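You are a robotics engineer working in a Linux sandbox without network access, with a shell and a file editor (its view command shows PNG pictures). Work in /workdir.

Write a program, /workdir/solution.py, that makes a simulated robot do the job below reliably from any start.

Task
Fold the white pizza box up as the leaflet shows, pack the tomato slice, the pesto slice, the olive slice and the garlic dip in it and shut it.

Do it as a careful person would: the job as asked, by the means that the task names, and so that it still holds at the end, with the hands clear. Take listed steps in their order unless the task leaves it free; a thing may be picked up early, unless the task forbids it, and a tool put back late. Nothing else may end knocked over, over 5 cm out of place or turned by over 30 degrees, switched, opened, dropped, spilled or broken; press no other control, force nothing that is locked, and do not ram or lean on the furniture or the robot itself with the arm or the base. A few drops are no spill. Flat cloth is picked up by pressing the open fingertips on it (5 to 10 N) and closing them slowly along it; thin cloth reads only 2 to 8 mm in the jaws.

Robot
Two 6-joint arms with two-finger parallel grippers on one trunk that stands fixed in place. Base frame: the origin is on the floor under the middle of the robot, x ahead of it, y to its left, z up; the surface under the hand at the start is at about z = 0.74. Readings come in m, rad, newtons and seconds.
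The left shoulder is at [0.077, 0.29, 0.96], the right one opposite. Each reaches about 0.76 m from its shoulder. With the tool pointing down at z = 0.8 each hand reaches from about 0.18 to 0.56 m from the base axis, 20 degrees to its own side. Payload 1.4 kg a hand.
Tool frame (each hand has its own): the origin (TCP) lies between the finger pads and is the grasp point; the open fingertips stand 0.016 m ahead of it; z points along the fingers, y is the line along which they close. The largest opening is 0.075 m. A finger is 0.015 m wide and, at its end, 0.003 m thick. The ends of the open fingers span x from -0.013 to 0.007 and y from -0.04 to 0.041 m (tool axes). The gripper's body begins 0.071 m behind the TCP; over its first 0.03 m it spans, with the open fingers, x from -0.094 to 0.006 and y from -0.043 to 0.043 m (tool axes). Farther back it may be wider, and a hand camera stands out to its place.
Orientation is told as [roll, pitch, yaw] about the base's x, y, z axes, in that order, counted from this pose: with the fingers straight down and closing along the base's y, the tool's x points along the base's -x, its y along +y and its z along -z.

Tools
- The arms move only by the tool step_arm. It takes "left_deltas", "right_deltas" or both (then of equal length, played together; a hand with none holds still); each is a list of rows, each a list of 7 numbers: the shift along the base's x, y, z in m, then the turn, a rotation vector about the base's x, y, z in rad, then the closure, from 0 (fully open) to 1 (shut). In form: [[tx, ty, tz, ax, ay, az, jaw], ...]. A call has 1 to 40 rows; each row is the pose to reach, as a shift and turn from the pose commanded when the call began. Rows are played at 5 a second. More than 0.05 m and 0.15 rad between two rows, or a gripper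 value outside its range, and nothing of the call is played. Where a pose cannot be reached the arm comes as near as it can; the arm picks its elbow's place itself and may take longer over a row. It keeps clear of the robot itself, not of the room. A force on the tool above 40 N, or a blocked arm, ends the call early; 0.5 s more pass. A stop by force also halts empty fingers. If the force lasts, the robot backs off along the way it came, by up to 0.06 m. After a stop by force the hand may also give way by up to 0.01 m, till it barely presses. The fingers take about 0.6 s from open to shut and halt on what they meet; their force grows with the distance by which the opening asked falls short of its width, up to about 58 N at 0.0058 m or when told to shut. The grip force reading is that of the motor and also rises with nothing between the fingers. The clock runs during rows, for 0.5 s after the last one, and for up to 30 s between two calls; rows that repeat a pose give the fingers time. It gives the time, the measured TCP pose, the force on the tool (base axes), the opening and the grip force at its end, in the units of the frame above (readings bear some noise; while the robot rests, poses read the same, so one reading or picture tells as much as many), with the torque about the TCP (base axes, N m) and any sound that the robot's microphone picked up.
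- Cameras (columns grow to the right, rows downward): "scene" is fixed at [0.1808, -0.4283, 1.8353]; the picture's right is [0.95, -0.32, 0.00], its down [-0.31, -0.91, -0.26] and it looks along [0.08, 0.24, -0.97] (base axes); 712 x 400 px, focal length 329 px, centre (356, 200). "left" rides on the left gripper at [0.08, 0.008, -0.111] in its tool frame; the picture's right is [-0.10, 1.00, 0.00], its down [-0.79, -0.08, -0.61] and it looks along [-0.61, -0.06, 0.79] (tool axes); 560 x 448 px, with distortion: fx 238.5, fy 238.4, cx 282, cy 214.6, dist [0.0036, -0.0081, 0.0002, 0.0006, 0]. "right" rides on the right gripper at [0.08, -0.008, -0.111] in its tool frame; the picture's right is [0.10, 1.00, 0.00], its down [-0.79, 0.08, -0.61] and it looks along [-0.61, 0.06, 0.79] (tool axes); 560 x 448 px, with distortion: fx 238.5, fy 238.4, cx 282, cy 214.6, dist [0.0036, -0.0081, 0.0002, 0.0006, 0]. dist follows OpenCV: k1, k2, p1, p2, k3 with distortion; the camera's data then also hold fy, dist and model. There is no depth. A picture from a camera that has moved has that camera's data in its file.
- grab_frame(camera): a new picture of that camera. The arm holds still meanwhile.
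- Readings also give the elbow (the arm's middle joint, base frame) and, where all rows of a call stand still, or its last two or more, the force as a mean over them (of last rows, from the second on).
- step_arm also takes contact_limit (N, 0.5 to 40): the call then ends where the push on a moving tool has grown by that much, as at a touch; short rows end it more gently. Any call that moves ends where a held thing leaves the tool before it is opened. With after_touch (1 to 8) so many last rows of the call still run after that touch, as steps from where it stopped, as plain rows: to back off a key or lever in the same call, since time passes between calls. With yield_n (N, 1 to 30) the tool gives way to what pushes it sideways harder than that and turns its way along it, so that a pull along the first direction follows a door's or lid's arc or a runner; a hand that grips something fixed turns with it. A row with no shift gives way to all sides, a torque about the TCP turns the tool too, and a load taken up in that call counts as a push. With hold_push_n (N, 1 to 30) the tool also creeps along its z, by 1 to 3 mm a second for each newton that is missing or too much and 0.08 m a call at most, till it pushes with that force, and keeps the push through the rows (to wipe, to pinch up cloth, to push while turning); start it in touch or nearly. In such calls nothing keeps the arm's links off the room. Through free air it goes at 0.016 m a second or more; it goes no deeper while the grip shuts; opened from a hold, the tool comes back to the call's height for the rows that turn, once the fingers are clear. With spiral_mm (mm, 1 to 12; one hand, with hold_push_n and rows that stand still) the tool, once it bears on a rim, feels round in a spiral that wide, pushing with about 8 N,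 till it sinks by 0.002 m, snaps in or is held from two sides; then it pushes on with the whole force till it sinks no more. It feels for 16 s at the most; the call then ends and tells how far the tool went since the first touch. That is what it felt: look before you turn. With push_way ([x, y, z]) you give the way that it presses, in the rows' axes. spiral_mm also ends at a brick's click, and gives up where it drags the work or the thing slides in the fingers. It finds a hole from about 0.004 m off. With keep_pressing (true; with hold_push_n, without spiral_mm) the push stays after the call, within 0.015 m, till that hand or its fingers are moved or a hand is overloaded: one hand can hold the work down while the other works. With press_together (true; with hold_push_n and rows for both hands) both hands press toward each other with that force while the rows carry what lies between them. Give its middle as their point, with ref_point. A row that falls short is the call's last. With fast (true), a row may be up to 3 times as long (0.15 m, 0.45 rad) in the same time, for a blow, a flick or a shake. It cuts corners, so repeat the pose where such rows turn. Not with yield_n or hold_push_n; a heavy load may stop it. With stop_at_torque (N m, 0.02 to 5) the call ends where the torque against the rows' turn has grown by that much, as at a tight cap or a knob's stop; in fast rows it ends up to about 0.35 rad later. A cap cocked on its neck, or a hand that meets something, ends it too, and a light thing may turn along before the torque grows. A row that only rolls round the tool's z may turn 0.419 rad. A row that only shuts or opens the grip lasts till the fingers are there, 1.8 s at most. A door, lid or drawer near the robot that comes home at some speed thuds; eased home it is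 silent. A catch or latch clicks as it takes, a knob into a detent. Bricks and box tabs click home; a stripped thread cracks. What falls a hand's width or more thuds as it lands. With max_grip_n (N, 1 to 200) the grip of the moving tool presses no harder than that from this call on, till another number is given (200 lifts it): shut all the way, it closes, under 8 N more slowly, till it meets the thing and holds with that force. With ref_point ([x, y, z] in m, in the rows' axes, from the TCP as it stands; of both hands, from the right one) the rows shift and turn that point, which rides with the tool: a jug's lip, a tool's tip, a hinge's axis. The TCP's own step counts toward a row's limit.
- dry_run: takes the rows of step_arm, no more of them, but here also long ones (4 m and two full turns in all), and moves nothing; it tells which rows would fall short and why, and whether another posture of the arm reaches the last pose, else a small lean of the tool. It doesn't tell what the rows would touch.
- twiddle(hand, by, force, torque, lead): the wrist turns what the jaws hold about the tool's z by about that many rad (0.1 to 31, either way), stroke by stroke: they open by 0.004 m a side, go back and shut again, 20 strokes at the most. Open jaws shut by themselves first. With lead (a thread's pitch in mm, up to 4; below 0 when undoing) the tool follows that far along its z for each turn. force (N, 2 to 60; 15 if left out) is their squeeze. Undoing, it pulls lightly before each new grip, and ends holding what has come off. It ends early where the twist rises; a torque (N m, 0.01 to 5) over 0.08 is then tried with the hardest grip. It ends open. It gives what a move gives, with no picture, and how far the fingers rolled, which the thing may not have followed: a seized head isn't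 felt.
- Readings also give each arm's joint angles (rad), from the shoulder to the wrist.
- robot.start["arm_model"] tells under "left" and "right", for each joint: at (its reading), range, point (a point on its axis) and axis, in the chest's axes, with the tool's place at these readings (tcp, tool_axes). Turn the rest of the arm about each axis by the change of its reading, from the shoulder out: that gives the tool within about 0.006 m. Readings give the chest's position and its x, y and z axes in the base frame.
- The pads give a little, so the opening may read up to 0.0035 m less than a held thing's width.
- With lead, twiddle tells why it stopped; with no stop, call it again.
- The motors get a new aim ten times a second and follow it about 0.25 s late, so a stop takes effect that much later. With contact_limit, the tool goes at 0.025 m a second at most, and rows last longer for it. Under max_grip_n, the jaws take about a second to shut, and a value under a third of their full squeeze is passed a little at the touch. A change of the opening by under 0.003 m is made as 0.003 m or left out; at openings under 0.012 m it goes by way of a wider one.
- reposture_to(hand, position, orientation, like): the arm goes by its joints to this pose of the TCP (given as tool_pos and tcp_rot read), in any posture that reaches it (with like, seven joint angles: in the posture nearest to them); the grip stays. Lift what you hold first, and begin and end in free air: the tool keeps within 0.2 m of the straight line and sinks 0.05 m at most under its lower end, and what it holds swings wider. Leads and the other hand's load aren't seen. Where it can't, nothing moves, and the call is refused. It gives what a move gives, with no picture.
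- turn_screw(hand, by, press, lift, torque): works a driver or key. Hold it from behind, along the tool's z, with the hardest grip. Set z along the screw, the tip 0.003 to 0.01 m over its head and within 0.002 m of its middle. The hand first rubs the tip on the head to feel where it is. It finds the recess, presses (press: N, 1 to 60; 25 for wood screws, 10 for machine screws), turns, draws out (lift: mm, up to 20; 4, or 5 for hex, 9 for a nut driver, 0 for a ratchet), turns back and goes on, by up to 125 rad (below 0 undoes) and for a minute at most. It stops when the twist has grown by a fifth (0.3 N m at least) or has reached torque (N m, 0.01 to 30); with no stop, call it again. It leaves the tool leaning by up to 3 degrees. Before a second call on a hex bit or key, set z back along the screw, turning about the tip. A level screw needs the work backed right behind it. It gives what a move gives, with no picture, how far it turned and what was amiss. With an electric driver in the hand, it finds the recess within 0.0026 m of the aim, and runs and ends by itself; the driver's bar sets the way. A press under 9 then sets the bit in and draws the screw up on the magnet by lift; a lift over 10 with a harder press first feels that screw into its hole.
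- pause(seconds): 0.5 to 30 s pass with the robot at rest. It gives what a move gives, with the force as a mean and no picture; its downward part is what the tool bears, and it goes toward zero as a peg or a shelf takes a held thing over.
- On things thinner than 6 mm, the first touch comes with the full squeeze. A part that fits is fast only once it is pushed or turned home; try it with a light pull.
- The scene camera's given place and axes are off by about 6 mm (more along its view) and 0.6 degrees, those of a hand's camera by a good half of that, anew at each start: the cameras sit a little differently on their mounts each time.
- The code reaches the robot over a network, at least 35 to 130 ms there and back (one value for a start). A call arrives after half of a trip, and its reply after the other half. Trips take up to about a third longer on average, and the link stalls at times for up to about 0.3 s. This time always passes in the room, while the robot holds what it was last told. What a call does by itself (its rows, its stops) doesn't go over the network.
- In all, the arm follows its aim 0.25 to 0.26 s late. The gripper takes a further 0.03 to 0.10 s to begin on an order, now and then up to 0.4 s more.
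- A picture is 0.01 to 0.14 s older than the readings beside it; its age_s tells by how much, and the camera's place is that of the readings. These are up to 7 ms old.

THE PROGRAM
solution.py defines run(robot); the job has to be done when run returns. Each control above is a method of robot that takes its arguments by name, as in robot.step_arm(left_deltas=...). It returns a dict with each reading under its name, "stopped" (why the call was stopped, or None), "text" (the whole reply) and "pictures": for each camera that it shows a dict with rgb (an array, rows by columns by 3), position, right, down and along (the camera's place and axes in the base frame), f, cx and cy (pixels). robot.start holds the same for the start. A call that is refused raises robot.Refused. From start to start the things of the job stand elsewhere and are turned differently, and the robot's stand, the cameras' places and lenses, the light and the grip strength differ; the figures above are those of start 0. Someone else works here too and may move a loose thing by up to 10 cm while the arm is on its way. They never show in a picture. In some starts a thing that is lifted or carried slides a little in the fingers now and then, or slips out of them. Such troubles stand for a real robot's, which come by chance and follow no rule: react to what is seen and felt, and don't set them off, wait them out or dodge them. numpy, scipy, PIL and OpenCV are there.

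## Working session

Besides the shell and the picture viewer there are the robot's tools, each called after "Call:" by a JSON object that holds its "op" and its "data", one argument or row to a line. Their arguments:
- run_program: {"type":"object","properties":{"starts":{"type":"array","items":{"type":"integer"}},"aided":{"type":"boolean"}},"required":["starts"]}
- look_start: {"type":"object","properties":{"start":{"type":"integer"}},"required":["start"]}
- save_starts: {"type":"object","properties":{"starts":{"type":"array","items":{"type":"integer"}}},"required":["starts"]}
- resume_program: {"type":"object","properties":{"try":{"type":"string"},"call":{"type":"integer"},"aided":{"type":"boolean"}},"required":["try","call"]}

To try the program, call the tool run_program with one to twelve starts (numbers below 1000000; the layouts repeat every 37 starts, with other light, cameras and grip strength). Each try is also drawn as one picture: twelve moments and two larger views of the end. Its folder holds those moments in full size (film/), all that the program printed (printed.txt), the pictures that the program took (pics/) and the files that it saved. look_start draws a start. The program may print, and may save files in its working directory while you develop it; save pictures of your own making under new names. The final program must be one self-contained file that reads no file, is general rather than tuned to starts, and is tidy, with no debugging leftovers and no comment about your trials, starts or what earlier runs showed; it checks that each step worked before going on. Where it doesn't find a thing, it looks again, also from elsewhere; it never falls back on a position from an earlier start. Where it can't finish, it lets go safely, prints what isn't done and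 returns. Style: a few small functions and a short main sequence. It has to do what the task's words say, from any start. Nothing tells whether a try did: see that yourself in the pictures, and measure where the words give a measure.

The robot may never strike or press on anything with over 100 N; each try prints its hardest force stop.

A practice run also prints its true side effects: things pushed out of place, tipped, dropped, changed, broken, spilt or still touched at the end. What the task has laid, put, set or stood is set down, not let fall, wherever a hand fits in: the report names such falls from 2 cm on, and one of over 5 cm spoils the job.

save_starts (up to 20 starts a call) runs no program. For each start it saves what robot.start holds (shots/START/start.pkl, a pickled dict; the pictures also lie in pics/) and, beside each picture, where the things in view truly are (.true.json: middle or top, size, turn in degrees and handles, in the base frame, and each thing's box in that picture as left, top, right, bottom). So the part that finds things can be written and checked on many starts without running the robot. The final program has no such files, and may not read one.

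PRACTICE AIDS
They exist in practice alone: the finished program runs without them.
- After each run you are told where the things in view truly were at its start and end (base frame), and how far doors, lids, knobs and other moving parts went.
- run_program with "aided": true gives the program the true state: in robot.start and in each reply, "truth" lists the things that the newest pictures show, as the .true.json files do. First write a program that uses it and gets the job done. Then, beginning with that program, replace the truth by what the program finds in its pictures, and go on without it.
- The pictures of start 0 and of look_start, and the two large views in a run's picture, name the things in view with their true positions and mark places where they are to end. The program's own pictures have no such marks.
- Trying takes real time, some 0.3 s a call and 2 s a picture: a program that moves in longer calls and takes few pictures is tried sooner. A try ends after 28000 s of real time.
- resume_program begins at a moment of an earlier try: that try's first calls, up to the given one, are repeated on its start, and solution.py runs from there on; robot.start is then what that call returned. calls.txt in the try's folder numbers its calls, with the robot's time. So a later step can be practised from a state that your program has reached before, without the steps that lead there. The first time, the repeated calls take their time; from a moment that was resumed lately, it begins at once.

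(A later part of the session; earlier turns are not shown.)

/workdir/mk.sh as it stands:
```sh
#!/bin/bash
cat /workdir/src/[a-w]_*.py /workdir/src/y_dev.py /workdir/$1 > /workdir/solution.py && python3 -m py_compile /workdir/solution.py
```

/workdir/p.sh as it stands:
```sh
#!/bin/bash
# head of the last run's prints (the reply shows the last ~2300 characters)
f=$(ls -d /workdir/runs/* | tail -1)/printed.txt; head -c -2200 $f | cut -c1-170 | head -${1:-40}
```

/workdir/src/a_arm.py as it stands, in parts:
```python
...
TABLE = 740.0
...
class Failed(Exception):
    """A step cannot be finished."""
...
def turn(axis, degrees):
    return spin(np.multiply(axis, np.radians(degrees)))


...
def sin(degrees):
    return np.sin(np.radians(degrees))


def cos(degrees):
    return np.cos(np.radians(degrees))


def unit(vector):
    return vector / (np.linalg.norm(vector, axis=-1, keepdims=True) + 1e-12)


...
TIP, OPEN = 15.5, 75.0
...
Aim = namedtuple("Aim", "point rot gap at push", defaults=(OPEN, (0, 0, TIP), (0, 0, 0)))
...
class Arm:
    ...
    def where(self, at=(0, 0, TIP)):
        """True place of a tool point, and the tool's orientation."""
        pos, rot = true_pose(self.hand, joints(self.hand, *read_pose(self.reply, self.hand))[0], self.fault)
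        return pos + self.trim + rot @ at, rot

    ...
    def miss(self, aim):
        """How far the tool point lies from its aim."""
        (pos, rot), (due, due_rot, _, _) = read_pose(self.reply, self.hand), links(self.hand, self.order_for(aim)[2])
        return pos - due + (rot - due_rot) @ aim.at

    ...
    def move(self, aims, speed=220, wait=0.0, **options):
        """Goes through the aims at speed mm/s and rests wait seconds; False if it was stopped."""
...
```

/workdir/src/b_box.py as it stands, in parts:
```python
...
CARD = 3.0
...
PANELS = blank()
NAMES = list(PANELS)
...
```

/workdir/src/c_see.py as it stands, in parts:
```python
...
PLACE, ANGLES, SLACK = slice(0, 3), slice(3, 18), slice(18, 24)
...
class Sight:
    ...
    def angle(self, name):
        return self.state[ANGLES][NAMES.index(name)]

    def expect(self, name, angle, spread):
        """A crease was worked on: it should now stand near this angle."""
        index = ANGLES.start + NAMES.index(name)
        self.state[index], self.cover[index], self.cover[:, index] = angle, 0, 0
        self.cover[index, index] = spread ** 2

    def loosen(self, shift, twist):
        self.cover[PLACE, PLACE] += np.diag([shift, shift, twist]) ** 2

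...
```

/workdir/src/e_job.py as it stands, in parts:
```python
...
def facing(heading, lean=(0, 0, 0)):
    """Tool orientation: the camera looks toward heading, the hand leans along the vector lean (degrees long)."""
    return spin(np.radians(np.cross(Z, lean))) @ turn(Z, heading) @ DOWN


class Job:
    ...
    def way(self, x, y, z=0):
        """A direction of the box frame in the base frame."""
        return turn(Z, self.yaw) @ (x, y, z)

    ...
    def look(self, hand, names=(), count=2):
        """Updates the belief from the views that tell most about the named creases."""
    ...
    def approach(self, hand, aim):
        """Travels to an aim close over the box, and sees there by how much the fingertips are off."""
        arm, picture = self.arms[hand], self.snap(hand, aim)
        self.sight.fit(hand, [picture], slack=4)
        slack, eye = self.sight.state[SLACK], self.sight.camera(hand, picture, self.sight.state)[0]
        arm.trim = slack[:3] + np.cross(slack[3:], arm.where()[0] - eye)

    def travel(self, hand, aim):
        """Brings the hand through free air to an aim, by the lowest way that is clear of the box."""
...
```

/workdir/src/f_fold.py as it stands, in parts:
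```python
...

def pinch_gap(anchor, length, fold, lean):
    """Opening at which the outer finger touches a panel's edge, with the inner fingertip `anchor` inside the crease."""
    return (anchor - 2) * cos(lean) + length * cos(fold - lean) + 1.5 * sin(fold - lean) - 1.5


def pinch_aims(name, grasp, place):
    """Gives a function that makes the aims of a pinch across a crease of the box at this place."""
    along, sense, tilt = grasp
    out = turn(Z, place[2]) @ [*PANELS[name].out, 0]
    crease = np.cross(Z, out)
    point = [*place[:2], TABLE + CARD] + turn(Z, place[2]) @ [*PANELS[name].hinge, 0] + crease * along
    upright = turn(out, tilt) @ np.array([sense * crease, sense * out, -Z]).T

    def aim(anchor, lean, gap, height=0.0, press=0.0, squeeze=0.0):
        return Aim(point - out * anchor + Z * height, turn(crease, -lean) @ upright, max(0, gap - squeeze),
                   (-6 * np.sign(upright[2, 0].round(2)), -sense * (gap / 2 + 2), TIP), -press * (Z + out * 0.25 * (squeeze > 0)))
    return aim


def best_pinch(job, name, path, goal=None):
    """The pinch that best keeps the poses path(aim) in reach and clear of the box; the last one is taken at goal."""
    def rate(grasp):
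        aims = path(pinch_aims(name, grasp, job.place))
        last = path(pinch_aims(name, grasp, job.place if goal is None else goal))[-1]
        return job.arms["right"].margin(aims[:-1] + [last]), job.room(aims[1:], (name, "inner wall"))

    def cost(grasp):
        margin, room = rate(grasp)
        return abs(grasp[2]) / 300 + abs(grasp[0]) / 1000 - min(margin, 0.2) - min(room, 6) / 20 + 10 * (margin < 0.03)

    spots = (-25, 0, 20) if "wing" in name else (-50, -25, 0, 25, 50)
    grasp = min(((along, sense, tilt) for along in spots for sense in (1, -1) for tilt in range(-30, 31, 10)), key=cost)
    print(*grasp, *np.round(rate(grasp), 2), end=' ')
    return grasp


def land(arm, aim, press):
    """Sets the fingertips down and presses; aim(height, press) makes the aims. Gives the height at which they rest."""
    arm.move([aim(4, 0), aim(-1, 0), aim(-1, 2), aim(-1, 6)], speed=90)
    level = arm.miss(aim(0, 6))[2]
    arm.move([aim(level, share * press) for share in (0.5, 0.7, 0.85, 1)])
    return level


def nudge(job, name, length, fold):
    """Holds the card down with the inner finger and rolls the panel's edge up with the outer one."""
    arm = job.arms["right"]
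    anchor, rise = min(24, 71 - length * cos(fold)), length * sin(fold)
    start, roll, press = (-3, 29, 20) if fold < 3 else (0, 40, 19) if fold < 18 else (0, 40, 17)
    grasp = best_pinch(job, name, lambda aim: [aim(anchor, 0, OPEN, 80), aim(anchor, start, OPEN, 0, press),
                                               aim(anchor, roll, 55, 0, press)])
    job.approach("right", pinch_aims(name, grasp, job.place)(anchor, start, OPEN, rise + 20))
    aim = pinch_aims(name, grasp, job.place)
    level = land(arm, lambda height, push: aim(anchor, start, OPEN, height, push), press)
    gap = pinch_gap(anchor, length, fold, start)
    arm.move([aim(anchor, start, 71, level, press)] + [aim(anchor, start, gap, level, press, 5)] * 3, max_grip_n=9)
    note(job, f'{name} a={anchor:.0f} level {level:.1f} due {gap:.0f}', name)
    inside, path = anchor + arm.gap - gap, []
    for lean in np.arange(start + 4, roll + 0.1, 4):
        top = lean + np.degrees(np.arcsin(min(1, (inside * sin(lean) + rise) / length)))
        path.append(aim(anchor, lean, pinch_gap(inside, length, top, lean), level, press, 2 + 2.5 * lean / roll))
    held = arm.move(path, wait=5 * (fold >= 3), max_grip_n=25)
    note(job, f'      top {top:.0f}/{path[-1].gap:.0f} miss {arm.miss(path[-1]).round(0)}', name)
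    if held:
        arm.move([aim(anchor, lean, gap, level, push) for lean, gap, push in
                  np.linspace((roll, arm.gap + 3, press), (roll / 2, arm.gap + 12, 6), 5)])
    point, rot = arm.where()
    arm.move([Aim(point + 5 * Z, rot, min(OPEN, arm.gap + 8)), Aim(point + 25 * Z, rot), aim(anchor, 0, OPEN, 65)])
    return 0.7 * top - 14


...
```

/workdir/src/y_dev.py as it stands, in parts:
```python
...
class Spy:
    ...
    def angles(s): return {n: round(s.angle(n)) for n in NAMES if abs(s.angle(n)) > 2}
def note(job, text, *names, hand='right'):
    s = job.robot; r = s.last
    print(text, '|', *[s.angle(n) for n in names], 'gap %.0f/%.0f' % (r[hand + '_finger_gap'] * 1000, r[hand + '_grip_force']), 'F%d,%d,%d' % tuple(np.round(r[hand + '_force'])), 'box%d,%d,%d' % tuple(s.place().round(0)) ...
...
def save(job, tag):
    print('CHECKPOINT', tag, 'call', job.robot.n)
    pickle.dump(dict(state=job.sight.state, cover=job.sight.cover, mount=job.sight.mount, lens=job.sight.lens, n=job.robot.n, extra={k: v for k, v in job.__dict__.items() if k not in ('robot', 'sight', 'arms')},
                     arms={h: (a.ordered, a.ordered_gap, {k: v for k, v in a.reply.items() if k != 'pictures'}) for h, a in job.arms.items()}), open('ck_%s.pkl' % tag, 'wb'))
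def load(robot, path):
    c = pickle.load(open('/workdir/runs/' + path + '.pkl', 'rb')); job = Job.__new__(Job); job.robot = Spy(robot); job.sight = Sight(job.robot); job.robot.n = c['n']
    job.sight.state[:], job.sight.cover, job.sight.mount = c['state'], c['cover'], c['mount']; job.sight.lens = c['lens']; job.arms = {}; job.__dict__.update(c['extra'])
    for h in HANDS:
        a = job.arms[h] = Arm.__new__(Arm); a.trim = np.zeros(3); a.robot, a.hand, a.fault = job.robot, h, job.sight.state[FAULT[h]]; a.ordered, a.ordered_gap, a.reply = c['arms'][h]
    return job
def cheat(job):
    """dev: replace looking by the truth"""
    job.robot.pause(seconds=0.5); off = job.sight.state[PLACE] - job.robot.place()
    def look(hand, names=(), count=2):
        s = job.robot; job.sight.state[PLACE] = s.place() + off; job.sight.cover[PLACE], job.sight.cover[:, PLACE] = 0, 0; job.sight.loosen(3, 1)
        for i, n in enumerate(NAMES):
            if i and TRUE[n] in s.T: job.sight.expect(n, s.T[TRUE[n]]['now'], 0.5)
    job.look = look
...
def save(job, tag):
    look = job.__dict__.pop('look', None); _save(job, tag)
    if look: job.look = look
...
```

```bash
cd /workdir; cp -r src src_old1; python3 - <<'E'
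s=open('src/f_fold.py').read()
a=s.index('def pinch_gap'); b=s.index('def pinch_aims')
s=s[:a]+'''def pinch_gap(anchor, length, fold, lean):
    """Opening at which the outer finger touches a panel, with the inner fingertip `anchor` inside the crease."""
    if fold - lean > 90:
        return ((anchor - 2) * sin(fold) + 1.5 + 1.5 * cos(fold)) / sin(fold - lean)
    return (anchor - 2) * cos(lean) + length * cos(fold - lean) + 1.5 * sin(fold - lean) - 1.5


'''+s[b:]
a=s.index('def best_pinch'); b=s.index('def land')
s=s[:a]+'''def best_pinch(job, name, path):
    """The pinch that best keeps the poses path(aim) in reach and clear of the box."""
    def rate(grasp):
        aims = path(pinch_aims(name, grasp, job.place))
        return job.arms["right"].margin(aims), job.room(aims[1:], (name, "inner wall"))

    def cost(grasp):
        margin, room = rate(grasp)
        return abs(grasp[2]) / 300 + abs(grasp[0]) / 1000 - min(margin, 0.2) - min(room, 6) / 20 + 10 * (margin < 0.03)

    spots = (-50, -25, 0, 25, 50) if "side" in name else (-25, 0, 20)
    grasp = min(((along, sense, tilt) for along in spots for sense in (1, -1) for tilt in range(-30, 31, 10)), key=cost)
    print(*grasp, *np.round(rate(grasp), 2), end=' ')
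    return grasp


'''+s[b:]
a=s.index('def nudge')
s=s[:a]+'''def nudge(job, name, length, fold, bend):
    """Holds the card down with the inner finger, and rolls the panel up with the outer one, by bend at most."""
    arm = job.arms["right"]
    anchor, rise = min(34 if bend > 135 else 24, 71 - length * cos(fold)), length * sin(fold)
    start, roll, press = (-3, 29, 20) if fold < 3 else (0, 40, 19) if fold < 18 else (0, 38, 17)
    grasp = best_pinch(job, name, lambda aim: [aim(anchor, 0, OPEN, 80), aim(anchor, start, OPEN, 0, press),
                                               aim(anchor, roll, 55, 0, press), aim(anchor, roll, 15 if fold > 18 else 55, 0, press)])
    job.approach("right", pinch_aims(name, grasp, job.place)(anchor, start, OPEN, rise + 20))
    aim = pinch_aims(name, grasp, job.place)
    level = land(arm, lambda height, push: aim(anchor, start, OPEN, height, push), press)
    gap = pinch_gap(anchor, length, fold, start)
    arm.move([aim(anchor, start, 71, level, press)] + [aim(anchor, start, gap, level, press, 5)] * 3, max_grip_n=9)
    note(job, f'{name} a={anchor:.0f} level {level:.1f} due {gap:.0f}', name)
    inside, path = anchor + (arm.gap - gap) * (fold < 60), []
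    for lean in np.linspace(start + 4, roll, 10):
        top = lean + np.degrees(np.arcsin(min(1, (inside * sin(lean) + rise) / length)))
        gap = pinch_gap(inside, length, top, lean)
        path.append(aim(anchor, lean, gap, level, press, 2 + 2.5 * lean / roll))
    if top > roll + 40:
        top = min(bend, roll + np.degrees(np.arccos((2.3 - inside) * cos(roll) / length)))
        shut = np.arange(pinch_gap(inside, length, top, roll), gap, 3.2)[::-1]
        path += [aim(anchor, roll, width, level, press, 3.5) for width in shut]
    held = arm.move(path, wait=9 if top > 125 else 5 * (fold >= 3), max_grip_n=25)
    note(job, f'      top {top:.0f}/{path[-1].gap:.0f} miss {arm.miss(path[-1]).round(0)}', name)
    if held:
        arm.move([aim(anchor, lean, gap, level, push) for lean, gap, push in
                  np.linspace((roll, arm.gap + 3, press), (roll / 2, max(arm.gap + 12, 55), 6), 7)])
    point, rot = arm.where()
    arm.move([Aim(point + 5 * Z, rot, min(OPEN, arm.gap + 8)), Aim(point + 25 * Z, rot), aim(anchor, 0, OPEN, 70)])
    return 0.7 * top - 14


def crease(job, names, length, bend, goal):
    for _ in range(10 * len(names)):
        name = min(names, key=job.sight.angle)
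        fold = job.sight.angle(name)
        if fold > 0.6 * bend - 5:
            return
        drag(job, goal)
        job.sight.expect(name, nudge(job, name, length, fold, bend), 12)
        for ear in NAMES:
            if PANELS[ear].parent == name and "ear" in ear and job.sight.angle(name) > 70:
                job.sight.expect(ear, -6, 3.9)
        job.sight.loosen(10, 3)
        job.look("right", [name])
        note(job, f'   -> {job.sight.angle(name):.0f}', name)
    raise Failed(f"the {name} does not stay up")


def drag(job, goal, hand="right"):
    """Slides the box to goal under two fingertips. It follows their turn only while it slides, so they add loops."""
    arm = job.arms[hand]
    for _ in range(5):
        place, step = job.place, goal - job.place
        if np.hypot(*step[:2]) < 28 and abs(step[2]) < 7:
            return
        loops = max(0, np.ceil((10 * abs(step[2]) - np.hypot(*step[:2]) - 30) / 120))
        shares = np.linspace(0, 1, int(6 + 10 * loops))
        track = place + np.outer(shares, step)
        track[:, :2] += 20 * np.c_[sin(360 * loops * shares), cos(360 * loops * shares) - 1]

        def aim(spot, height, press=0, pull=(0, 0)):
            point = np.r_[spot[:2], TABLE + CARD + height] + turn(Z, spot[2]) @ (-20, -30, 0)
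            return Aim(point, facing(spot[2]), push=press * np.r_[0.35 * unit(np.array(pull)), -1])
        job.travel(hand, aim(place, 70))
        level = land(arm, lambda height, press: aim(place, height, press), 14)
        arm.move([aim(spot, level, 14, pull) for spot, pull in zip(track, np.gradient(track[:, :2], axis=0))], speed=60, wait=0.2)
        note(job, f'drag {step} level {level:.1f}')
        arm.move([aim(goal, 2), aim(goal, 20)], speed=60)
        job.sight.state[PLACE] = goal
        job.sight.loosen(15, 4)
        job.look(hand)
'''
open('src/f_fold.py','w').write(s)
E
cat > x2.py <<'E'
def run(robot):
    job=load(robot,'031_start8/ck_drag'); cheat(job)
    crease(job,('far side','near side'),53.5,155,np.array((365,-130,-8)))
    print(job.robot.angles()); save(job,'sides')
E
./mk.sh x2.py
```

```text
(no output)
```

Call:
{"op": "resume_program", "data": {
  "try": "031_start8",
  "call": 73,
  "aided": true
}}

```text
start 8: the program crashed; ended at 643 s after 193 calls; force stops 1, the hardest at 40 N; side effects: none; picture: runs/041_start8/film.png
truly, at the start (base frame, m): white pizza box middle [0.399, -0.154, 0.741], turned -171.0 degrees; tomato slice middle [0.366, 0.359, 0.749], turned 42.0 degrees; white pizza box inside top [0.399, -0.156, 0.743], turned -171.0 degrees; pesto slice middle [0.314, 0.171, 0.749], turned 22.0 degrees; olive slice middle [0.558, 0.223, 0.749], turned 63.0 degrees; garlic dip middle [0.426, 0.245, 0.751], turned -50.0 degrees; white pizza box right front ear middle [0.263, -0.052, 0.741], turned to -0.0 degrees (shut 90.0, open 0.0); white pizza box front wall middle [0.38, -0.032, 0.741], turned to -0.0 degrees (shut 90.0, open 0.0); white pizza box wall top middle [0.375, -0.003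, 0.741], turned to -0.0 degrees (shut 90.0, open 0.0); white pizza box right side middle [0.282, -0.173, 0.741], turned to 0.0 degrees (shut 90.0, open 0.0); white pizza box inner wall middle [0.371, 0.026, 0.741], turned to -0.0 degrees (shut 90.0, open 0.0); white pizza box left front ear middle [0.497, -0.015, 0.741], turned to -0.0 degrees (shut 90.0, open 0.0); white pizza box left side middle [0.516, -0.136, 0.741], turned to 0.0 degrees (shut 90.0, open 0.0); white pizza box right back ear middle [0.302, -0.294, 0.741], turned to 0.0 degrees (shut 90.0, open 0.0); white pizza box back wall middle [0.418, -0.276, 0.741], turned to -0.0 degrees (shut 90.0, open 0.0); white pizza box left back ear middle [0.535, -0.257, 0.741], turned to 0.0 degrees (shut 90.0, open 0.0)
truly, at the end (base frame, m): white pizza box middle [0.369, -0.146, 0.741], turned 174.0 degrees; tomato slice middle [0.366, 0.359, 0.749], turned 42.0 degrees; white pizza box inside top [0.369, -0.148, 0.743], turned 174.0 degrees; pesto slice middle [0.314, 0.171, 0.749], turned 22.0 degrees; olive slice middle [0.558, 0.223, 0.749], turned 63.0 degrees; garlic dip middle [0.426, 0.245, 0.751], turned -50.0 degrees; white pizza box right side middle [0.275, -0.137, 0.768], turned to 83.3 degrees (shut 90.0, open 0.0); white pizza box right back ear middle [0.263, -0.259, 0.768], turned to -0.9 degrees (shut 90.0, open 0.0); white pizza box right front ear middle [0.287, -0.015, 0.768], turned to -0.9 degrees (shut 90.0, open 0.0); white pizza box back wall middle [0.357, -0.269, 0.742], turned to 0.0 degrees (shut 90.0, open 0.0); white pizza box front wall middle [0.381, -0.024, 0.742], turned to 0.1 degrees (shut 90.0, open 0.0); white pizza box wall top middle [0.384, 0.006, 0.742], turned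 to -0.1 degrees (shut 90.0, open 0.0); white pizza box left side middle [0.463, -0.156, 0.768], turned to 83.1 degrees (shut 90.0, open 0.0); white pizza box inner wall middle [0.387, 0.035, 0.742], turned to -0.1 degrees (shut 90.0, open 0.0); white pizza box left back ear middle [0.452, -0.278, 0.768], turned to -0.4 degrees (shut 90.0, open 0.0); white pizza box left front ear middle [0.476, -0.034, 0.768], turned to -0.4 degrees (shut 90.0, open 0.0)
truly, parts that move: white pizza box right front ear turns from 90 (shut) to 0 (open) degrees: -0 at the start, -9.2 to 0.3 on the way, -0.9 at the end; white pizza box front wall turns from 90 (shut) to 0 (open) degrees: -0 at the start, -0 to 0.6 on the way, 0.1 at the end; white pizza box wall top turns from 90 (shut) to 0 (open) degrees: -0 at the start, -0.1 to -0 on the way, -0.1 at the end; white pizza box right side turns from 90 (shut) to 0 (open) degrees: 0 at the start, 0 to 140.5 on the way, 83.3 at the end; white pizza box inner wall turns from 90 (shut) to 0 (open) degrees: -0 at the start, -0.1 to -0 on the way, -0.1 at the end; white pizza box left front ear turns from 90 (shut) to 0 (open) degrees: -0 at the start, -10 to 0.4 on the way, -0.4 at the end; white pizza box left side turns from 90 (shut) to 0 (open) degrees: 0 at the start, 0 to 140.9 on the way, 83.1 at the end; white pizza box right back ear turns from 90 (shut) to 0 (open) degrees: 0 at the start, -9.4 to 0.4 on the way, -0.9 at the end
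8 gap 12/6 F5,0,13 box352,-143,-5 
   -> 81 | 80.8 gap 75/0 F-3,-1,-1 box348,-143,-4 
0 1 0 0.27 10.64 (resync [1.3 0.  3. ]) near side a=34 level -0.7 due 50 | 70.4 gap 52/0 F-4,1,19 box348,-143,-4 
      top 155/12 miss [-8.  0.  5.] | 140.5 gap 13/7 F-5,1,18 box348,-143,-4 
   -> 83 | 83.3 gap 75/0 F1,1,0 box349,-143,-4 
0 -1 0 0.44 10.64 far side a=34 level -1.9 due 41 | 80.6 gap 54/0 F5,2,18 box347,-143,-4 
      top 155/12 miss [ 3. -0.  2.] | 140.9 gap 13/7 F4,0,16 box347,-143,-4 
   -> 84 | 83.8 gap 75/0 F-2,-1,1 box345,-143,-4 
0 1 0 0.28 10.64 (resync [-1.   1.5 -3. ]) near side a=34 level -0.6 due 38 | 82.9 gap 46/0 F-2,0,6 box355,-143,-5 
      top 155/12 miss [-0.  3.  2.] | 138.2 gap 13/6 F-3,1,16 box355,-142,-5 
   -> 83 | 83.3 gap 75/0 F1,2,0 box357,-143,-5 
0 -1 0 0.42 10.64 far side a=34 level -1.5 due 38 | 83.2 gap 55/0 F6,1,15 box348,-143,-4 
      top 155/12 miss [-0. -1.  0.] | 138.2 gap 12/6 F3,0,16 box348,-143,-4 
   -> 84 | 83.8 gap 75/0 F-1,-1,-1 box346,-143,-4 
0 1 0 0.27 10.64 near side a=34 level -0.6 due 39 | 82.7 gap 41/0 F0,-2,7 box353,-143,-5 
      top 155/12 miss [-2.  1.  3.] | 138.7 gap 13/7 F-4,1,16 box354,-143,-5 
   -> 83 | 83.3 gap 75/0 F0,1,0 box355,-143,-5 
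0 -1 0 0.42 10.64 (resync [-1.3  0.4  4.3]) far side a=34 level -1.7 due 38 | 83.3 gap 54/0 F5,0,22 box355,-143,-5 
      top 155/12 miss [ 6. -2.  0.] | 139.8 gap 13/7 F3,0,17 box355,-143,-5 
   -> 84 | 83.8 gap 75/0 F0,0,-1 box353,-144,-5 
0 1 0 0.25 10.64 (resync [ 2.1 -1.5 -2. ]) near side a=34 level -1.5 due 38 | 83.0 gap 54/0 F-7,1,16 box360,-145,-5 
      top 155/12 miss [-4.  1.  3.] | 138.4 gap 13/7 F-4,0,17 box360,-144,-5 
   -> 83 | 83.3 gap 75/0 F1,1,0 box361,-145,-5 
0 1 0 0.23 10.64 near side a=34 level -0.8 due 38 | 83.1 gap 56/0 F0,0,7 box369,-146,-6 
      top 155/12 miss [-4.  0.  2.] | 136.6 gap 13/6 F-3,1,18 box368,-146,-6 
   -> 83 | 83.3 gap 75/0 F2,2,1 box369,-146,-6 
Traceback (most recent call last):
  File "solution.py", line 1020, in run
    crease(job,('far side','near side'),53.5,155,np.array((365,-130,-8)))
    ~~~~~~^^^^^^^^^^^^^^^^^^^^^^^^^^^^^^^^^^^^^^^^^^^^^^^^^^^^^^^^^^^^^^^
  File "solution.py", line 810, in crease
    raise Failed(f"the {name} does not stay up")
<run_path>.Failed: the near side does not stay up
```

```bash
cd /workdir; ./p.sh
```

```text
drag [-14.3  15.9 -13.2] level -0.7 | gap 74/0 F-4,-5,15 box360,-143,1 
drag [-4.3  7.9 -9.2] level -1.1 | gap 74/0 F-4,-8,21 box358,-144,-2 
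0 -1 0 0.35 12.63 far side a=18 level -0.3 due 67 | 0.5 gap 64/9 F4,0,19 box359,-142,-2 
      top 36/58 miss [ 1. -1. -2.] | 3.8 gap 58/0 F7,-1,17 box354,-142,-1 
   -> 4 | 3.8 gap 75/0 F2,1,0 box353,-142,-1 
drag [ 3.7  8.9 -7.2] level -0.9 | gap 74/0 F-5,-6,20 box351,-144,-3 
0 1 0 0.53 12.63 near side a=18 level -0.5 due 67 | 0.2 gap 66/6 F-2,1,20 box349,-141,-3 
      top 38/59 miss [ 3.  0. -1.] | 0.0 gap 58/0 F-5,1,21 box358,-141,-4 
   -> 0 | 0.1 gap 75/0 F1,1,-1 box358,-141,-4 
0 1 0 0.51 12.63 (resync [ 3.6 -0.7  0.7]) near side a=18 level 0.5 due 67 | 0.1 gap 64/4 F-3,1,19 box356,-141,-4 
      top 36/58 miss [-4. -0. -1.] | 0.1 gap 57/0 F-6,1,20 box361,-141,-5 
   -> 0 | 0.1 gap 75/0 F1,0,-1 box362,-142,-5 
0 1 0 0.5 12.63 near side a=18 level 0.8 due 67 | 0.1 gap 65/13 F-4,2,24 box359,-142,-5 
      top 37/58 miss [-4.  1. -1.] | 3.0 gap 59/0 F-7,0,19 box363,-142,-5 
   -> 3 | 3.0 gap 75/0 F2,1,-2 box364,-143,-5 
0 1 0 0.25 10.16 near side a=18 level -0.2 due 68 | 3.5 gap 67/12 F-6,0,15 box364,-142,-5 
      top 55/57 miss [-3. -0.  1.] | 5.8 gap 56/0 F-6,0,20 box366,-143,-5 
   -> 6 | 5.8 gap 75/0 F2,1,-1 box366,-143,-5 
0 -1 0 0.33 10.16 far side a=18 level -1.1 due 68 | 4.8 gap 65/12 F4,-1,20 box365,-143,-5 
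   ! 136 stopped in row 5 (right hand): the force on the tool passed its limit at 40 N 
      top 55/56 miss [ 9. -0. 10.] | 3.7 gap 60/0 F-2,-2,2 box363,-143,-5 
   -> 4 | 3.7 gap 75/0 F3,2,0 box360,-143,-5 
0 -1 0 0.35 10.16 (resync [-6.3 -0.1 -2. ]) far side a=18 level -1.0 due 68 | 3.8 gap 68/10 F4,0,22 box360,-143,-5 
      top 56/58 miss [ 0. -1. -1.] | 49.5 gap 57/4 F4,-1,18 box357,-142,-4 
   -> 24 | 24.2 gap 75/0 F-3,-1,0 box356,-142,-4 
0 1 0 0.27 10.16 near side a=18 level -0.9 due 68 | 6.3 gap 68/10 F-6,2,26 box356,-142,-4 
      top 58/57 miss [-5.  1.  1.] | 21.3 gap 57/0 F-6,0,18 box362,-143,-5 
   -> 21 | 21.3 gap 75/0 F1,2,0 box362,-143,-5 
0 1 0 0.27 10.64 near side a=21 level -0.2 due 68 | 22.2 gap 67/10 F-4,1,23 box362,-143,-5 
      top 74/52 miss [-6.  2.  1.] | 69.8 gap 52/0 F-7,0,17 box365,-144,-5 
   -> 38 | 38.0 gap 75/0 F2,1,-1 box365,-144,-5 
0 -1 0 0.35 10.64 far side a=22 level -1.1 due 68 | 25.0 gap 67/12 F4,0,21 box365,-144,-5 
      top 144/9 miss [13. -4. 12.] | 75.2 gap 33/21 F1,-1,28 box349,-144,-4 
   -> 43 | 42.6 gap 75/0 F-3,-1,0 box343,-144,-3 
0 1 0 0.3 10.64 (resync [-1.1  0.5 -3.4]) near side a=29 level 0.3 due 68 | 40.7 gap 64/2 F-2,-1,8 box342,-143,-3 
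      top 146/9 miss [-1.  5.  1.] | 123.7 gap 9/0 F-4,1,16 box359,-143,-5 
   -> 71 | 71.0 gap 75/0 F2,1,0 box361,-143,-5 
0 -1 0 0.4 10.64 far side a=31 level -0.7 due 69 | 44.7 gap 64/0 F5,2,17 box361,-143,-5 
      top 150/10 miss [-1.  1.  1.] | 136.8 gap 12/6 F5,0,13 box352,-143,-5 
   -> 81 | 80.8 gap 75/0 F-3,-1,-1 box348,-143,-4 
```

```bash
cd /workdir; python3 - <<'E'
s=open('src/f_fold.py').read()
a=s.index('def nudge'); b=s.index('def crease')
s=s[:a]+'''def nudge(job, name, length, fold, bend):
    """Holds the card down with the inner finger, and rolls the panel up with the outer one, by bend at most."""
    arm = job.arms["right"]
    anchor, rise = min(length, 71 - length * cos(fold)), length * sin(fold)
    start, roll, press = (-3, 28, 20) if fold < 3 else (0, 39, 19) if fold < 18 else (0, 37, 18)
    steep, gap = fold > 34, pinch_gap(anchor, length, fold, start)
    wide = min(OPEN, gap + 9)
    grasp = best_pinch(job, name, lambda aim: [aim(anchor, 0, OPEN, 80), aim(anchor, start, wide, 0, press),
                                               aim(anchor, roll, 55, 0, press), aim(anchor, roll, 15 if steep else 55, 0, press)])
    job.approach("right", pinch_aims(name, grasp, job.place)(anchor, start, OPEN, rise + 20))
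    aim = pinch_aims(name, grasp, job.place)
    level = land(arm, lambda height, push: aim(anchor, start, wide, height, push), press)
    arm.move([aim(anchor, start, gap, level, press, 5)] * 4, max_grip_n=9)
    note(job, f'{name} a={anchor:.0f} level {level:.1f} due {gap:.0f}', name)
    inside, gap, path = anchor + arm.gap - gap, min(gap - 2, arm.gap + 1), []
    for lean in np.arange(roll, start + 1, -7.9)[::-1]:
        top = min(bend, lean + np.degrees(np.arcsin(min(1, (inside * sin(lean) + rise) / length))))
        gap = min(gap - 3.1, pinch_gap(inside, length, top, lean))
        path.append(aim(anchor, lean, gap, level, press, 2))
    if steep:
        top = min(bend, roll + np.degrees(np.arccos((2.3 - inside) * cos(roll) / length)))
        path += [aim(anchor, roll, width, level, press, 2) for width in np.arange(pinch_gap(inside - 2, length, top, roll), gap, 3.2)[::-1]]
    held = arm.move(path, wait=9 if steep else 5 * (fold >= 3), max_grip_n=25)
    note(job, f'      top {top:.0f}/{path[-1].gap:.0f} miss {arm.miss(path[-1]).round(0)}', name)
    if held:
        arm.move([aim(anchor, lean, gap, level, push) for lean, gap, push in
                  np.linspace((roll, arm.gap + 3, press), (roll / 2, max(arm.gap + 12, 55), 6), 7)])
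    point, rot = arm.where()
    arm.move([Aim(point + 5 * Z, rot, min(OPEN, arm.gap + 8)), Aim(point + 25 * Z, rot), aim(anchor, 0, OPEN, 70)])
    return 0.7 * top - 14


'''+s[b:]
s=s.replace('''        drag(job, goal)
        job.sight.expect(name, nudge''','''        job.sight.expect(name, nudge''')
open('src/f_fold.py','w').write(s)
E
cat > x2.py <<'E'
def run(robot):
    job=load(robot,'031_start8/ck_drag'); cheat(job)
    for k in range(2):
      for n,L in (('far side',53.5),('near side',53.5),('wall top',57.5),('flap',45),('far wing',45),('near wing',45)):
        try:
            nudge(job,n,L,job.sight.angle(n)+(job.sight.angle('inner wall')*.9 if n=='wall top' else 0),128); job.look('right')
        except Failed as e: print(e)
      print(job.robot.angles())
    save(job,'two')
E
./mk.sh x2.py
```

```text
(no output)
```

Call:
{"op": "resume_program", "data": {
  "try": "031_start8",
  "call": 73,
  "aided": true
}}

```text
start 8: the program ran to its end; ended at 378 s after 97 calls; force stops 1, the hardest at 40 N; side effects: none; picture: runs/042_start8/film.png
truly, at the start (base frame, m): white pizza box middle [0.399, -0.154, 0.741], turned -171.0 degrees; tomato slice middle [0.366, 0.359, 0.749], turned 42.0 degrees; white pizza box inside top [0.399, -0.156, 0.743], turned -171.0 degrees; pesto slice middle [0.314, 0.171, 0.749], turned 22.0 degrees; olive slice middle [0.558, 0.223, 0.749], turned 63.0 degrees; garlic dip middle [0.426, 0.245, 0.751], turned -50.0 degrees; white pizza box right front ear middle [0.263, -0.052, 0.741], turned to -0.0 degrees (shut 90.0, open 0.0); white pizza box front wall middle [0.38, -0.032, 0.741], turned to -0.0 degrees (shut 90.0, open 0.0); white pizza box wall top middle [0.375, -0.003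, 0.741], turned to -0.0 degrees (shut 90.0, open 0.0); white pizza box right side middle [0.282, -0.173, 0.741], turned to 0.0 degrees (shut 90.0, open 0.0); white pizza box inner wall middle [0.371, 0.026, 0.741], turned to -0.0 degrees (shut 90.0, open 0.0); white pizza box left front ear middle [0.497, -0.015, 0.741], turned to -0.0 degrees (shut 90.0, open 0.0); white pizza box left side middle [0.516, -0.136, 0.741], turned to 0.0 degrees (shut 90.0, open 0.0); white pizza box right back ear middle [0.302, -0.294, 0.741], turned to 0.0 degrees (shut 90.0, open 0.0); white pizza box back wall middle [0.418, -0.276, 0.741], turned to -0.0 degrees (shut 90.0, open 0.0); white pizza box left back ear middle [0.535, -0.257, 0.741], turned to 0.0 degrees (shut 90.0, open 0.0)
truly, at the end (base frame, m): white pizza box middle [0.377, -0.148, 0.742], turned -175.0 degrees; tomato slice middle [0.366, 0.359, 0.749], turned 42.0 degrees; white pizza box inside top [0.377, -0.15, 0.743], turned -175.0 degrees; pesto slice middle [0.314, 0.171, 0.749], turned 22.0 degrees; olive slice middle [0.558, 0.223, 0.749], turned 63.0 degrees; garlic dip middle [0.426, 0.245, 0.751], turned -50.0 degrees; white pizza box right lid wing middle [0.293, -0.4, 0.753], turned to 32.4 degrees (shut 90.0, open 0.0); white pizza box lid middle [0.397, -0.388, 0.741], turned to 0.0 degrees (shut 90.0, open 0.0); white pizza box right back ear middle [0.271, -0.28, 0.749], turned to 0.1 degrees (shut 90.0, open 0.0); white pizza box lid flap middle [0.406, -0.497, 0.755], turned to 36.5 degrees (shut 90.0, open 0.0); white pizza box back wall middle [0.387, -0.271, 0.742], turned to -0.0 degrees (shut 90.0, open 0.0); white pizza box left lid wing middle [0.5, -0.383, 0.754], turned to 37.2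 degrees (shut 90.0, open 0.0); white pizza box right side middle [0.26, -0.157, 0.749], turned to 15.2 degrees (shut 90.0, open 0.0); white pizza box left back ear middle [0.505, -0.26, 0.742], turned to 0.2 degrees (shut 90.0, open 0.0); white pizza box left side middle [0.495, -0.138, 0.742], turned to 1.0 degrees (shut 90.0, open 0.0); white pizza box inner wall middle [0.363, 0.033, 0.75], turned to 18.6 degrees (shut 90.0, open 0.0)
truly, parts that move: white pizza box right front ear turns from 90 (shut) to 0 (open) degrees: -0 at the start, -0 to 0.2 on the way, 0 at the end; white pizza box front wall turns from 90 (shut) to 0 (open) degrees: -0 at the start, -0.2 to 0.5 on the way, -0.1 at the end; white pizza box wall top turns from 90 (shut) to 0 (open) degrees: -0 at the start, -0 to 8.2 on the way, 0.2 at the end; white pizza box right side turns from 90 (shut) to 0 (open) degrees: 0 at the start, 0 to 15.5 on the way, 15.2 at the end; white pizza box inner wall turns from 90 (shut) to 0 (open) degrees: -0 at the start, -0 to 40.7 on the way, 18.6 at the end; white pizza box left front ear turns from 90 (shut) to 0 (open) degrees: -0 at the start, -0 to 0.2 on the way, 0.2 at the end; white pizza box left side turns from 90 (shut) to 0 (open) degrees: 0 at the start, 0 to 1 on the way, 1 at the end; white pizza box right back ear turns from 90 (shut) to 0 (open) degrees: 0 at the start, 0 to 0.2 on the way, 0.1 at the end
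0 1 0 0.28 12.84 far side a=18 level 0.2 due 67 | 0.1 gap 64/11 F6,1,21 box373,-148,5 
      top 35/51 miss [ 5. -1. -1.] | 0.2 gap 51/0 F7,1,19 box367,-150,5 
0 1 0 0.49 12.84 near side a=18 level -0.1 due 67 | 0.2 gap 68/6 F-4,2,23 box365,-150,5 
      top 37/51 miss [-6. -1.  1.] | 14.2 gap 50/0 F-8,-2,17 box368,-150,4 
0 1 0 0.29 12.74 wall top a=14 level -0.7 due 67 | 0.8 gap 67/11 F0,6,20 box370,-150,4 
      top 34/51 miss [ 2.  5. -1.] | 0.8 gap 53/0 F0,6,18 box370,-155,4 
0 -1 0 0.46 12.98 flap a=26 level -0.2 due 67 | 0.1 gap 67/11 F2,-4,22 box371,-159,4 
      top 43/51 miss [ 2. -5. -0.] | 41.0 gap 54/8 F2,-7,15 box370,-151,4 
0 1 0 0.37 12.84 far wing a=26 level 0.1 due 67 | 0.3 gap 64/15 F5,-1,20 box370,-150,4 
      top 42/50 miss [ 4. -2. -2.] | 14.9 gap 50/0 F7,0,14 box367,-149,4 
0 -1 0 0.48 12.93 near wing a=26 level -1.4 due 67 | 0.6 gap 66/6 F-7,-2,21 box365,-150,3 
      top 43/51 miss [-10.   1.   2.] | 42.8 gap 54/7 F-12,2,14 box367,-149,4 
{'inner wall': 5, 'flap': 17, 'far wing': 15, 'near side': 14, 'near wing': 18}
0 1 0 0.28 12.84 far side a=18 level -0.1 due 67 | 0.2 gap 67/8 F3,0,19 box371,-148,5 
      top 37/51 miss [ 0. -1. -1.] | 0.7 gap 50/0 F6,2,17 box366,-148,4 
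0 1 0 0.24 10.4 near side a=19 level -0.5 due 68 | 14.7 gap 65/10 F-4,-1,18 box365,-148,4 
   ! 136 stopped in row 3 (right hand): the force on the tool passed its limit at 40 N 
      top 65/48 miss [-20.  -9.  -1.] | 15.5 gap 57/0 F0,0,1 box368,-148,4 
0 1 0 0.29 10.26 (resync [ 4.   2.7 -1.6]) wall top a=14 level -1.6 due 68 | 1.3 gap 65/15 F-1,4,23 box371,-149,4 
      top 52/48 miss [3. 3. 1.] | 8.2 gap 50/7 F0,7,16 box371,-161,3 
0 -1 0 0.46 9.9 flap a=28 level -1.7 due 68 | 17.5 gap 67/8 F1,-5,21 box371,-163,3 
   ! 152 stopped in row 8 (right hand): the held thing left the tool
      top 82/48 miss [  2. -11.   5.] | 36.9 gap 47/0 F0,0,1 box371,-152,3 
0 1 0 0.39 10.4 (resync [-1.6  4.  -3.2]) far wing a=28 level -1.0 due 68 | 15.7 gap 66/13 F4,-1,21 box371,-150,3 
      top 77/48 miss [ 6. -2. -0.] | 68.5 gap 48/0 F6,1,18 box368,-150,3 
0 -1 0 0.21 10.49 (resync [-0.2  2.1 -3. ]) near wing a=28 level -1.5 due 68 | 17.9 gap 68/8 F-3,-1,14 box367,-150,3 
   ! 169 stopped in row 8 (right hand): the held thing left the tool
      top 83/48 miss [-10.  -2.   9.] | 32.4 gap 46/0 F-1,0,0 box376,-149,4 
{'inner wall': 19, 'flap': 36, 'far wing': 37, 'near side': 15, 'near wing': 32}
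CHECKPOINT two call 170
```

```bash
cd /workdir; ./p.sh
```

```text
0 1 0 0.28 12.84 far side a=18 level 0.2 due 67 | 0.1 gap 64/11 F6,1,21 box373,-148,5 
      top 35/51 miss [ 5. -1. -1.] | 0.2 gap 51/0 F7,1,19 box367,-150,5 
0 1 0 0.49 12.84 near side a=18 level -0.1 due 67 | 0.2 gap 68/6 F-4,2,23 box365,-150,
```

```bash
cd /workdir; cat > x2.py <<'E'
def trial(job,name,length,grasp,start,S,hor,roll=10,press=20):
    arm=job.arms['right']; anchor=71-length; base=pinch_aims(name,grasp,job.place); out=job.way(*PANELS[name].out)
    def aim(lean,gap,h,p,sq=0,hor=0):
        a=base(anchor,lean,gap,h,p,sq); return a._replace(push=-p*(Z+out*hor))
    lift=max(0,-start-2.5)*1.2
    arm.move([aim(start,OPEN,12,0)])
    level=land(arm,lambda h,p: aim(start,OPEN,h,p),press)
    gap=pinch_gap(anchor,length,0,0)
    arm.move([aim(start,71,level,press)]+[aim(start,gap,level,press,5 if S==25 else 9,hor)]*4,max_grip_n=9 if S==25 else S)
    g0=arm.gap
    if S==25: arm.move([aim(l,g0,level-(lift if l>-2 else 0)*0,press,2+l/12,hor) for l in np.arange(start+4,roll+.1,4)]+[aim(roll,g0,level,press,3,hor)],max_grip_n=25)
    else: arm.move([aim(l,g0,level,press,gap-9<g0 and g0-gap+9,hor) for l in np.arange(start+4,roll+.1,4)]+[aim(roll,g0,level,press,g0-gap+9,hor)])
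    s=job.robot; f=s.angle(name)+(s.angle('inner wall') if name=='wall top' else 0); r='%4.1f(%.0f,%.0f/%.0f)'%(f,g0,arm.gap,arm.reply['right_grip_force'])
    g=arm.gap
    arm.move([aim(4,g,level,press/2,3),aim(0,OPEN,level,2),aim(0,OPEN,level,0),aim(0,OPEN,8,0)]); job.look('right')
    return r
def run(robot):
    job=load(robot,'031_start8/ck_drag'); cheat(job); R={}
    for n,L,grasp in (('far side',53.5,(0,1,0)),('near side',53.5,(0,1,0)),('wall top',57.5,(0,1,0))):
        job.approach("right", pinch_aims(n, grasp, job.place)(71-L, -3, OPEN, 20))
        for start in (-3,-6):
            for S in (25,10,13):
                for hor in (0,.25):
                    R.setdefault((start,S,hor),[]).append(trial(job,n,L,grasp,start,S,hor))
    for k,v in R.items(): print(k,*v)
E
./mk.sh x2.py
```

```text
(no output)
```

Call:
{"op": "resume_program", "data": {
  "try": "031_start8",
  "call": 73,
  "aided": true
}}

```text
start 8: the program crashed; ended at 300 s after 76 calls; force stops 0; side effects: none; picture: runs/043_start8/film.png
truly, at the start (base frame, m): white pizza box middle [0.399, -0.154, 0.741], turned -171.0 degrees; tomato slice middle [0.366, 0.359, 0.749], turned 42.0 degrees; white pizza box inside top [0.399, -0.156, 0.743], turned -171.0 degrees; pesto slice middle [0.314, 0.171, 0.749], turned 22.0 degrees; olive slice middle [0.558, 0.223, 0.749], turned 63.0 degrees; garlic dip middle [0.426, 0.245, 0.751], turned -50.0 degrees; white pizza box right front ear middle [0.263, -0.052, 0.741], turned to -0.0 degrees (shut 90.0, open 0.0); white pizza box front wall middle [0.38, -0.032, 0.741], turned to -0.0 degrees (shut 90.0, open 0.0); white pizza box wall top middle [0.375, -0.003, 0.741], turned to -0.0 degrees (shut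 90.0, open 0.0); white pizza box right side middle [0.282, -0.173, 0.741], turned to 0.0 degrees (shut 90.0, open 0.0); white pizza box inner wall middle [0.371, 0.026, 0.741], turned to -0.0 degrees (shut 90.0, open 0.0); white pizza box left front ear middle [0.497, -0.015, 0.741], turned to -0.0 degrees (shut 90.0, open 0.0); white pizza box left side middle [0.516, -0.136, 0.741], turned to 0.0 degrees (shut 90.0, open 0.0); white pizza box right back ear middle [0.302, -0.294, 0.741], turned to 0.0 degrees (shut 90.0, open 0.0); white pizza box back wall middle [0.418, -0.276, 0.741], turned to -0.0 degrees (shut 90.0, open 0.0); white pizza box left back ear middle [0.535, -0.257, 0.741], turned to 0.0 degrees (shut 90.0, open 0.0)
truly, at the end (base frame, m): white pizza box middle [0.328, -0.152, 0.741], turned -176.0 degrees; tomato slice middle [0.366, 0.359, 0.749], turned 42.0 degrees; white pizza box inside top [0.328, -0.153, 0.743], turned -176.0 degrees; pesto slice middle [0.314, 0.171, 0.749], turned 22.0 degrees; olive slice middle [0.558, 0.223, 0.749], turned 63.0 degrees; garlic dip middle [0.426, 0.245, 0.751], turned -50.0 degrees; white pizza box right side middle [0.21, -0.16, 0.742], turned to 0.2 degrees (shut 90.0, open 0.0); white pizza box right front ear middle [0.201, -0.037, 0.742], turned to -0.0 degrees (shut 90.0, open 0.0); white pizza box right back ear middle [0.218, -0.282, 0.742], turned to 0.3 degrees (shut 90.0, open 0.0); white pizza box front wall middle [0.319, -0.029, 0.742], turned to 0.0 degrees (shut 90.0, open 0.0); white pizza box back wall middle [0.336, -0.275, 0.741], turned to 0.0 degrees (shut 90.0, open 0.0); white pizza box wall top middle [0.317, 0.001, 0.742], turned to -0.0 degrees (shut 90.0, open 0.0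); white pizza box inner wall middle [0.315, 0.031, 0.742], turned to -0.0 degrees (shut 90.0, open 0.0); white pizza box left side middle [0.445, -0.143, 0.743], turned to 3.1 degrees (shut 90.0, open 0.0); white pizza box left front ear middle [0.437, -0.021, 0.743], turned to -0.0 degrees (shut 90.0, open 0.0); white pizza box right lid wing middle [0.237, -0.403, 0.742], turned to 0.1 degrees (shut 90.0, open 0.0)
truly, parts that move: white pizza box right front ear turns from 90 (shut) to 0 (open) degrees: -0 at the start, -0 to -0 on the way, -0 at the end; white pizza box front wall turns from 90 (shut) to 0 (open) degrees: -0 at the start, -0 to 0.2 on the way, 0 at the end; white pizza box wall top turns from 90 (shut) to 0 (open) degrees: -0 at the start, -0 to -0 on the way, -0 at the end; white pizza box right side turns from 90 (shut) to 0 (open) degrees: 0 at the start, 0 to 0.2 on the way, 0.2 at the end; white pizza box inner wall turns from 90 (shut) to 0 (open) degrees: -0 at the start, -0 to -0 on the way, -0 at the end; white pizza box left front ear turns from 90 (shut) to 0 (open) degrees: -0 at the start, -0 to -0 on the way, -0 at the end; white pizza box left side turns from 90 (shut) to 0 (open) degrees: 0 at the start, 0 to 17.7 on the way, 3.1 at the end; white pizza box right back ear turns from 90 (shut) to 0 (open) degrees: 0 at the start, 0 to 0.3 on the way, 0.3 at the end
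   ! 149  right hand out of reach, approached as far as the arm can: row 33 (row 33: the arm would meet the robot's body; short by 0.003 m and 0.052 rad)
Traceback (most recent call last):
  File "solution.py", line 1036, in run
    job.approach("right", pinch_aims(n, grasp, job.place)(71-L, -3, OPEN, 20))
    ~~~~~~~~~~~~^^^^^^^^^^^^^^^^^^^^^^^^^^^^^^^^^^^^^^^^^^^^^^^^^^^^^^^^^^^^^^
  File "solution.py", line 642, in approach
    arm, picture = self.arms[hand], self.snap(hand, aim)
                                    ~~~~~~~~~^^^^^^^^^^^
  File "solution.py", line 614, in snap
    self.travel(hand, aim)
    ~~~~~~~~~~~^^^^^^^^^^^
  File "solution.py", line 668, in travel
    arm.move(max(ways, key=lambda way: min(room(way), enough)), wait=0.2)
    ~~~~~~~~^^^^^^^^^^^^^^^^^^^^^^^^^^^^^^^^^^^^^^^^^^^^^^^^^^^^^^^^^^^^^
  File "solution.py", line 182, in move
    return all(self.play(steps[i:i + 40], options) for i in range(0, len(steps), 40))
  File "solution.py", line 182, in <genexpr>
    return all(self.play(steps[i:i + 40], options) for i in range(0, len(steps), 40))
               ~~~~~~~~~^^^^^^^^^^^^^^^^^^^^^^^^^^
  File "solution.py", line 194, in play
    raise Failed(f"the {self.hand} arm falls short of its aim")
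<run_path>.Failed: the right arm falls short of its aim
```

```bash
cd /workdir; python3 - <<'E'
s=open('x2.py').read()
a=s.index('def run')
s=s[:a]+'''def run(robot):
    job=load(robot,'031_start8/ck_drag'); cheat(job); R={}
    try:
      for n,L,grasp in (('near side',53.5,(0,1,0)),('far side',53.5,(0,1,0)),('wall top',57.5,(0,1,0))):
        job.approach("right", pinch_aims(n, grasp, job.place)(71-L, -3, OPEN, 20))
        for start in (-3,-6):
            for S in (25,10,13):
                for hor in (0,.25):
                    R.setdefault((start,S,hor),[]).append(trial(job,n,L,grasp,start,S,hor))
    except Failed as e: print(e)
    for k,v in R.items(): print(k,*v)
'''
open('x2.py','w').write(s)
E
./mk.sh x2.py
```

```text
(no output)
```

Call:
{"op": "resume_program", "data": {
  "try": "031_start8",
  "call": 73,
  "aided": true
}}

```text
start 8: the program ran to its end; ended at 248 s after 42 calls; force stops 1, the hardest at 40 N; side effects: none; picture: runs/044_start8/film.png
truly, at the start (base frame, m): white pizza box middle [0.399, -0.154, 0.741], turned -171.0 degrees; tomato slice middle [0.366, 0.359, 0.749], turned 42.0 degrees; white pizza box inside top [0.399, -0.156, 0.743], turned -171.0 degrees; pesto slice middle [0.314, 0.171, 0.749], turned 22.0 degrees; olive slice middle [0.558, 0.223, 0.749], turned 63.0 degrees; garlic dip middle [0.426, 0.245, 0.751], turned -50.0 degrees; white pizza box right front ear middle [0.263, -0.052, 0.741], turned to -0.0 degrees (shut 90.0, open 0.0); white pizza box front wall middle [0.38, -0.032, 0.741], turned to -0.0 degrees (shut 90.0, open 0.0); white pizza box wall top middle [0.375, -0.003, 0.741], turned to -0.0 degrees (shut 90.0, open 0.0); white pizza box right side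 middle [0.282, -0.173, 0.741], turned to 0.0 degrees (shut 90.0, open 0.0); white pizza box inner wall middle [0.371, 0.026, 0.741], turned to -0.0 degrees (shut 90.0, open 0.0); white pizza box left front ear middle [0.497, -0.015, 0.741], turned to -0.0 degrees (shut 90.0, open 0.0); white pizza box left side middle [0.516, -0.136, 0.741], turned to 0.0 degrees (shut 90.0, open 0.0); white pizza box right back ear middle [0.302, -0.294, 0.741], turned to 0.0 degrees (shut 90.0, open 0.0); white pizza box back wall middle [0.418, -0.276, 0.741], turned to -0.0 degrees (shut 90.0, open 0.0); white pizza box left back ear middle [0.535, -0.257, 0.741], turned to 0.0 degrees (shut 90.0, open 0.0)
truly, at the end (base frame, m): white pizza box middle [0.365, -0.15, 0.741], turned -175.0 degrees; tomato slice middle [0.366, 0.359, 0.749], turned 42.0 degrees; white pizza box inside top [0.365, -0.152, 0.743], turned -175.0 degrees; pesto slice middle [0.314, 0.171, 0.749], turned 22.0 degrees; olive slice middle [0.558, 0.223, 0.749], turned 63.0 degrees; garlic dip middle [0.426, 0.245, 0.751], turned -50.0 degrees; white pizza box right side middle [0.247, -0.16, 0.743], turned to 3.9 degrees (shut 90.0, open 0.0); white pizza box right front ear middle [0.237, -0.038, 0.743], turned to 0.0 degrees (shut 90.0, open 0.0); white pizza box right back ear middle [0.258, -0.282, 0.743], turned to 0.2 degrees (shut 90.0, open 0.0); white pizza box front wall middle [0.355, -0.027, 0.742], turned to 0.1 degrees (shut 90.0, open 0.0); white pizza box back wall middle [0.375, -0.273, 0.742], turned to 0.0 degrees (shut 90.0, open 0.0); white pizza box wall top middle [0.352, 0.003, 0.742], turned to -0.0 degrees (shut 90.0, open 0.0); white pizza box inner wall middle [0.349,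 0.032, 0.742], turned to -0.0 degrees (shut 90.0, open 0.0); white pizza box left side middle [0.483, -0.14, 0.742], turned to 0.2 degrees (shut 90.0, open 0.0); white pizza box right lid wing middle [0.278, -0.403, 0.742], turned to 0.1 degrees (shut 90.0, open 0.0); white pizza box left front ear middle [0.472, -0.018, 0.742], turned to -0.0 degrees (shut 90.0, open 0.0)
truly, parts that move: white pizza box right front ear turns from 90 (shut) to 0 (open) degrees: -0 at the start, -0 to -0 on the way, 0 at the end; white pizza box front wall turns from 90 (shut) to 0 (open) degrees: -0 at the start, -0 to 0.1 on the way, 0.1 at the end; white pizza box wall top turns from 90 (shut) to 0 (open) degrees: -0 at the start, -0 to -0 on the way, -0 at the end; white pizza box right side turns from 90 (shut) to 0 (open) degrees: 0 at the start, 0 to 17.8 on the way, 3.9 at the end; white pizza box inner wall turns from 90 (shut) to 0 (open) degrees: -0 at the start, -0 to -0 on the way, -0 at the end; white pizza box left front ear turns from 90 (shut) to 0 (open) degrees: -0 at the start, -0 to -0 on the way, -0 at the end; white pizza box left side turns from 90 (shut) to 0 (open) degrees: 0 at the start, 0 to 0.2 on the way, 0.2 at the end; white pizza box right back ear turns from 90 (shut) to 0 (open) degrees: 0 at the start, 0 to 0.2 on the way, 0.2 at the end
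   ! 92 stopped in row 4 (right hand): the force on the tool passed its limit at 40 N 
   ! 115  right hand out of reach, approached as far as the arm can: row 4 (row 4: the arm would meet the robot's body; short by 0.004 m and 0.017 rad)
the right arm falls short of its aim
(-3, 25, 0) 15.7(66,65/7)
(-3, 25, 0.25) 17.0(64,64/7)
(-3, 10, 0) 17.0(65,60/11)
(-3, 10, 0.25) 17.1(66,65/7)
(-3, 13, 0) 16.8(65,64/16)
(-3, 13, 0.25) 17.8(67,66/12)
(-6, 25, 0)
```

```bash
cd /workdir; sed -i "s/(('near side',53.5,(0,1,0)),('far side',53.5,(0,1,0)),('wall top',57.5,(0,1,0)))/(('wall top',57.5,(0,1,0)),('far side',53.5,(0,1,0)))/; s/for start in (-3,-6)/for start in (-3,-5)/" x2.py; ./mk.sh x2.py
```

```text
(no output)
```

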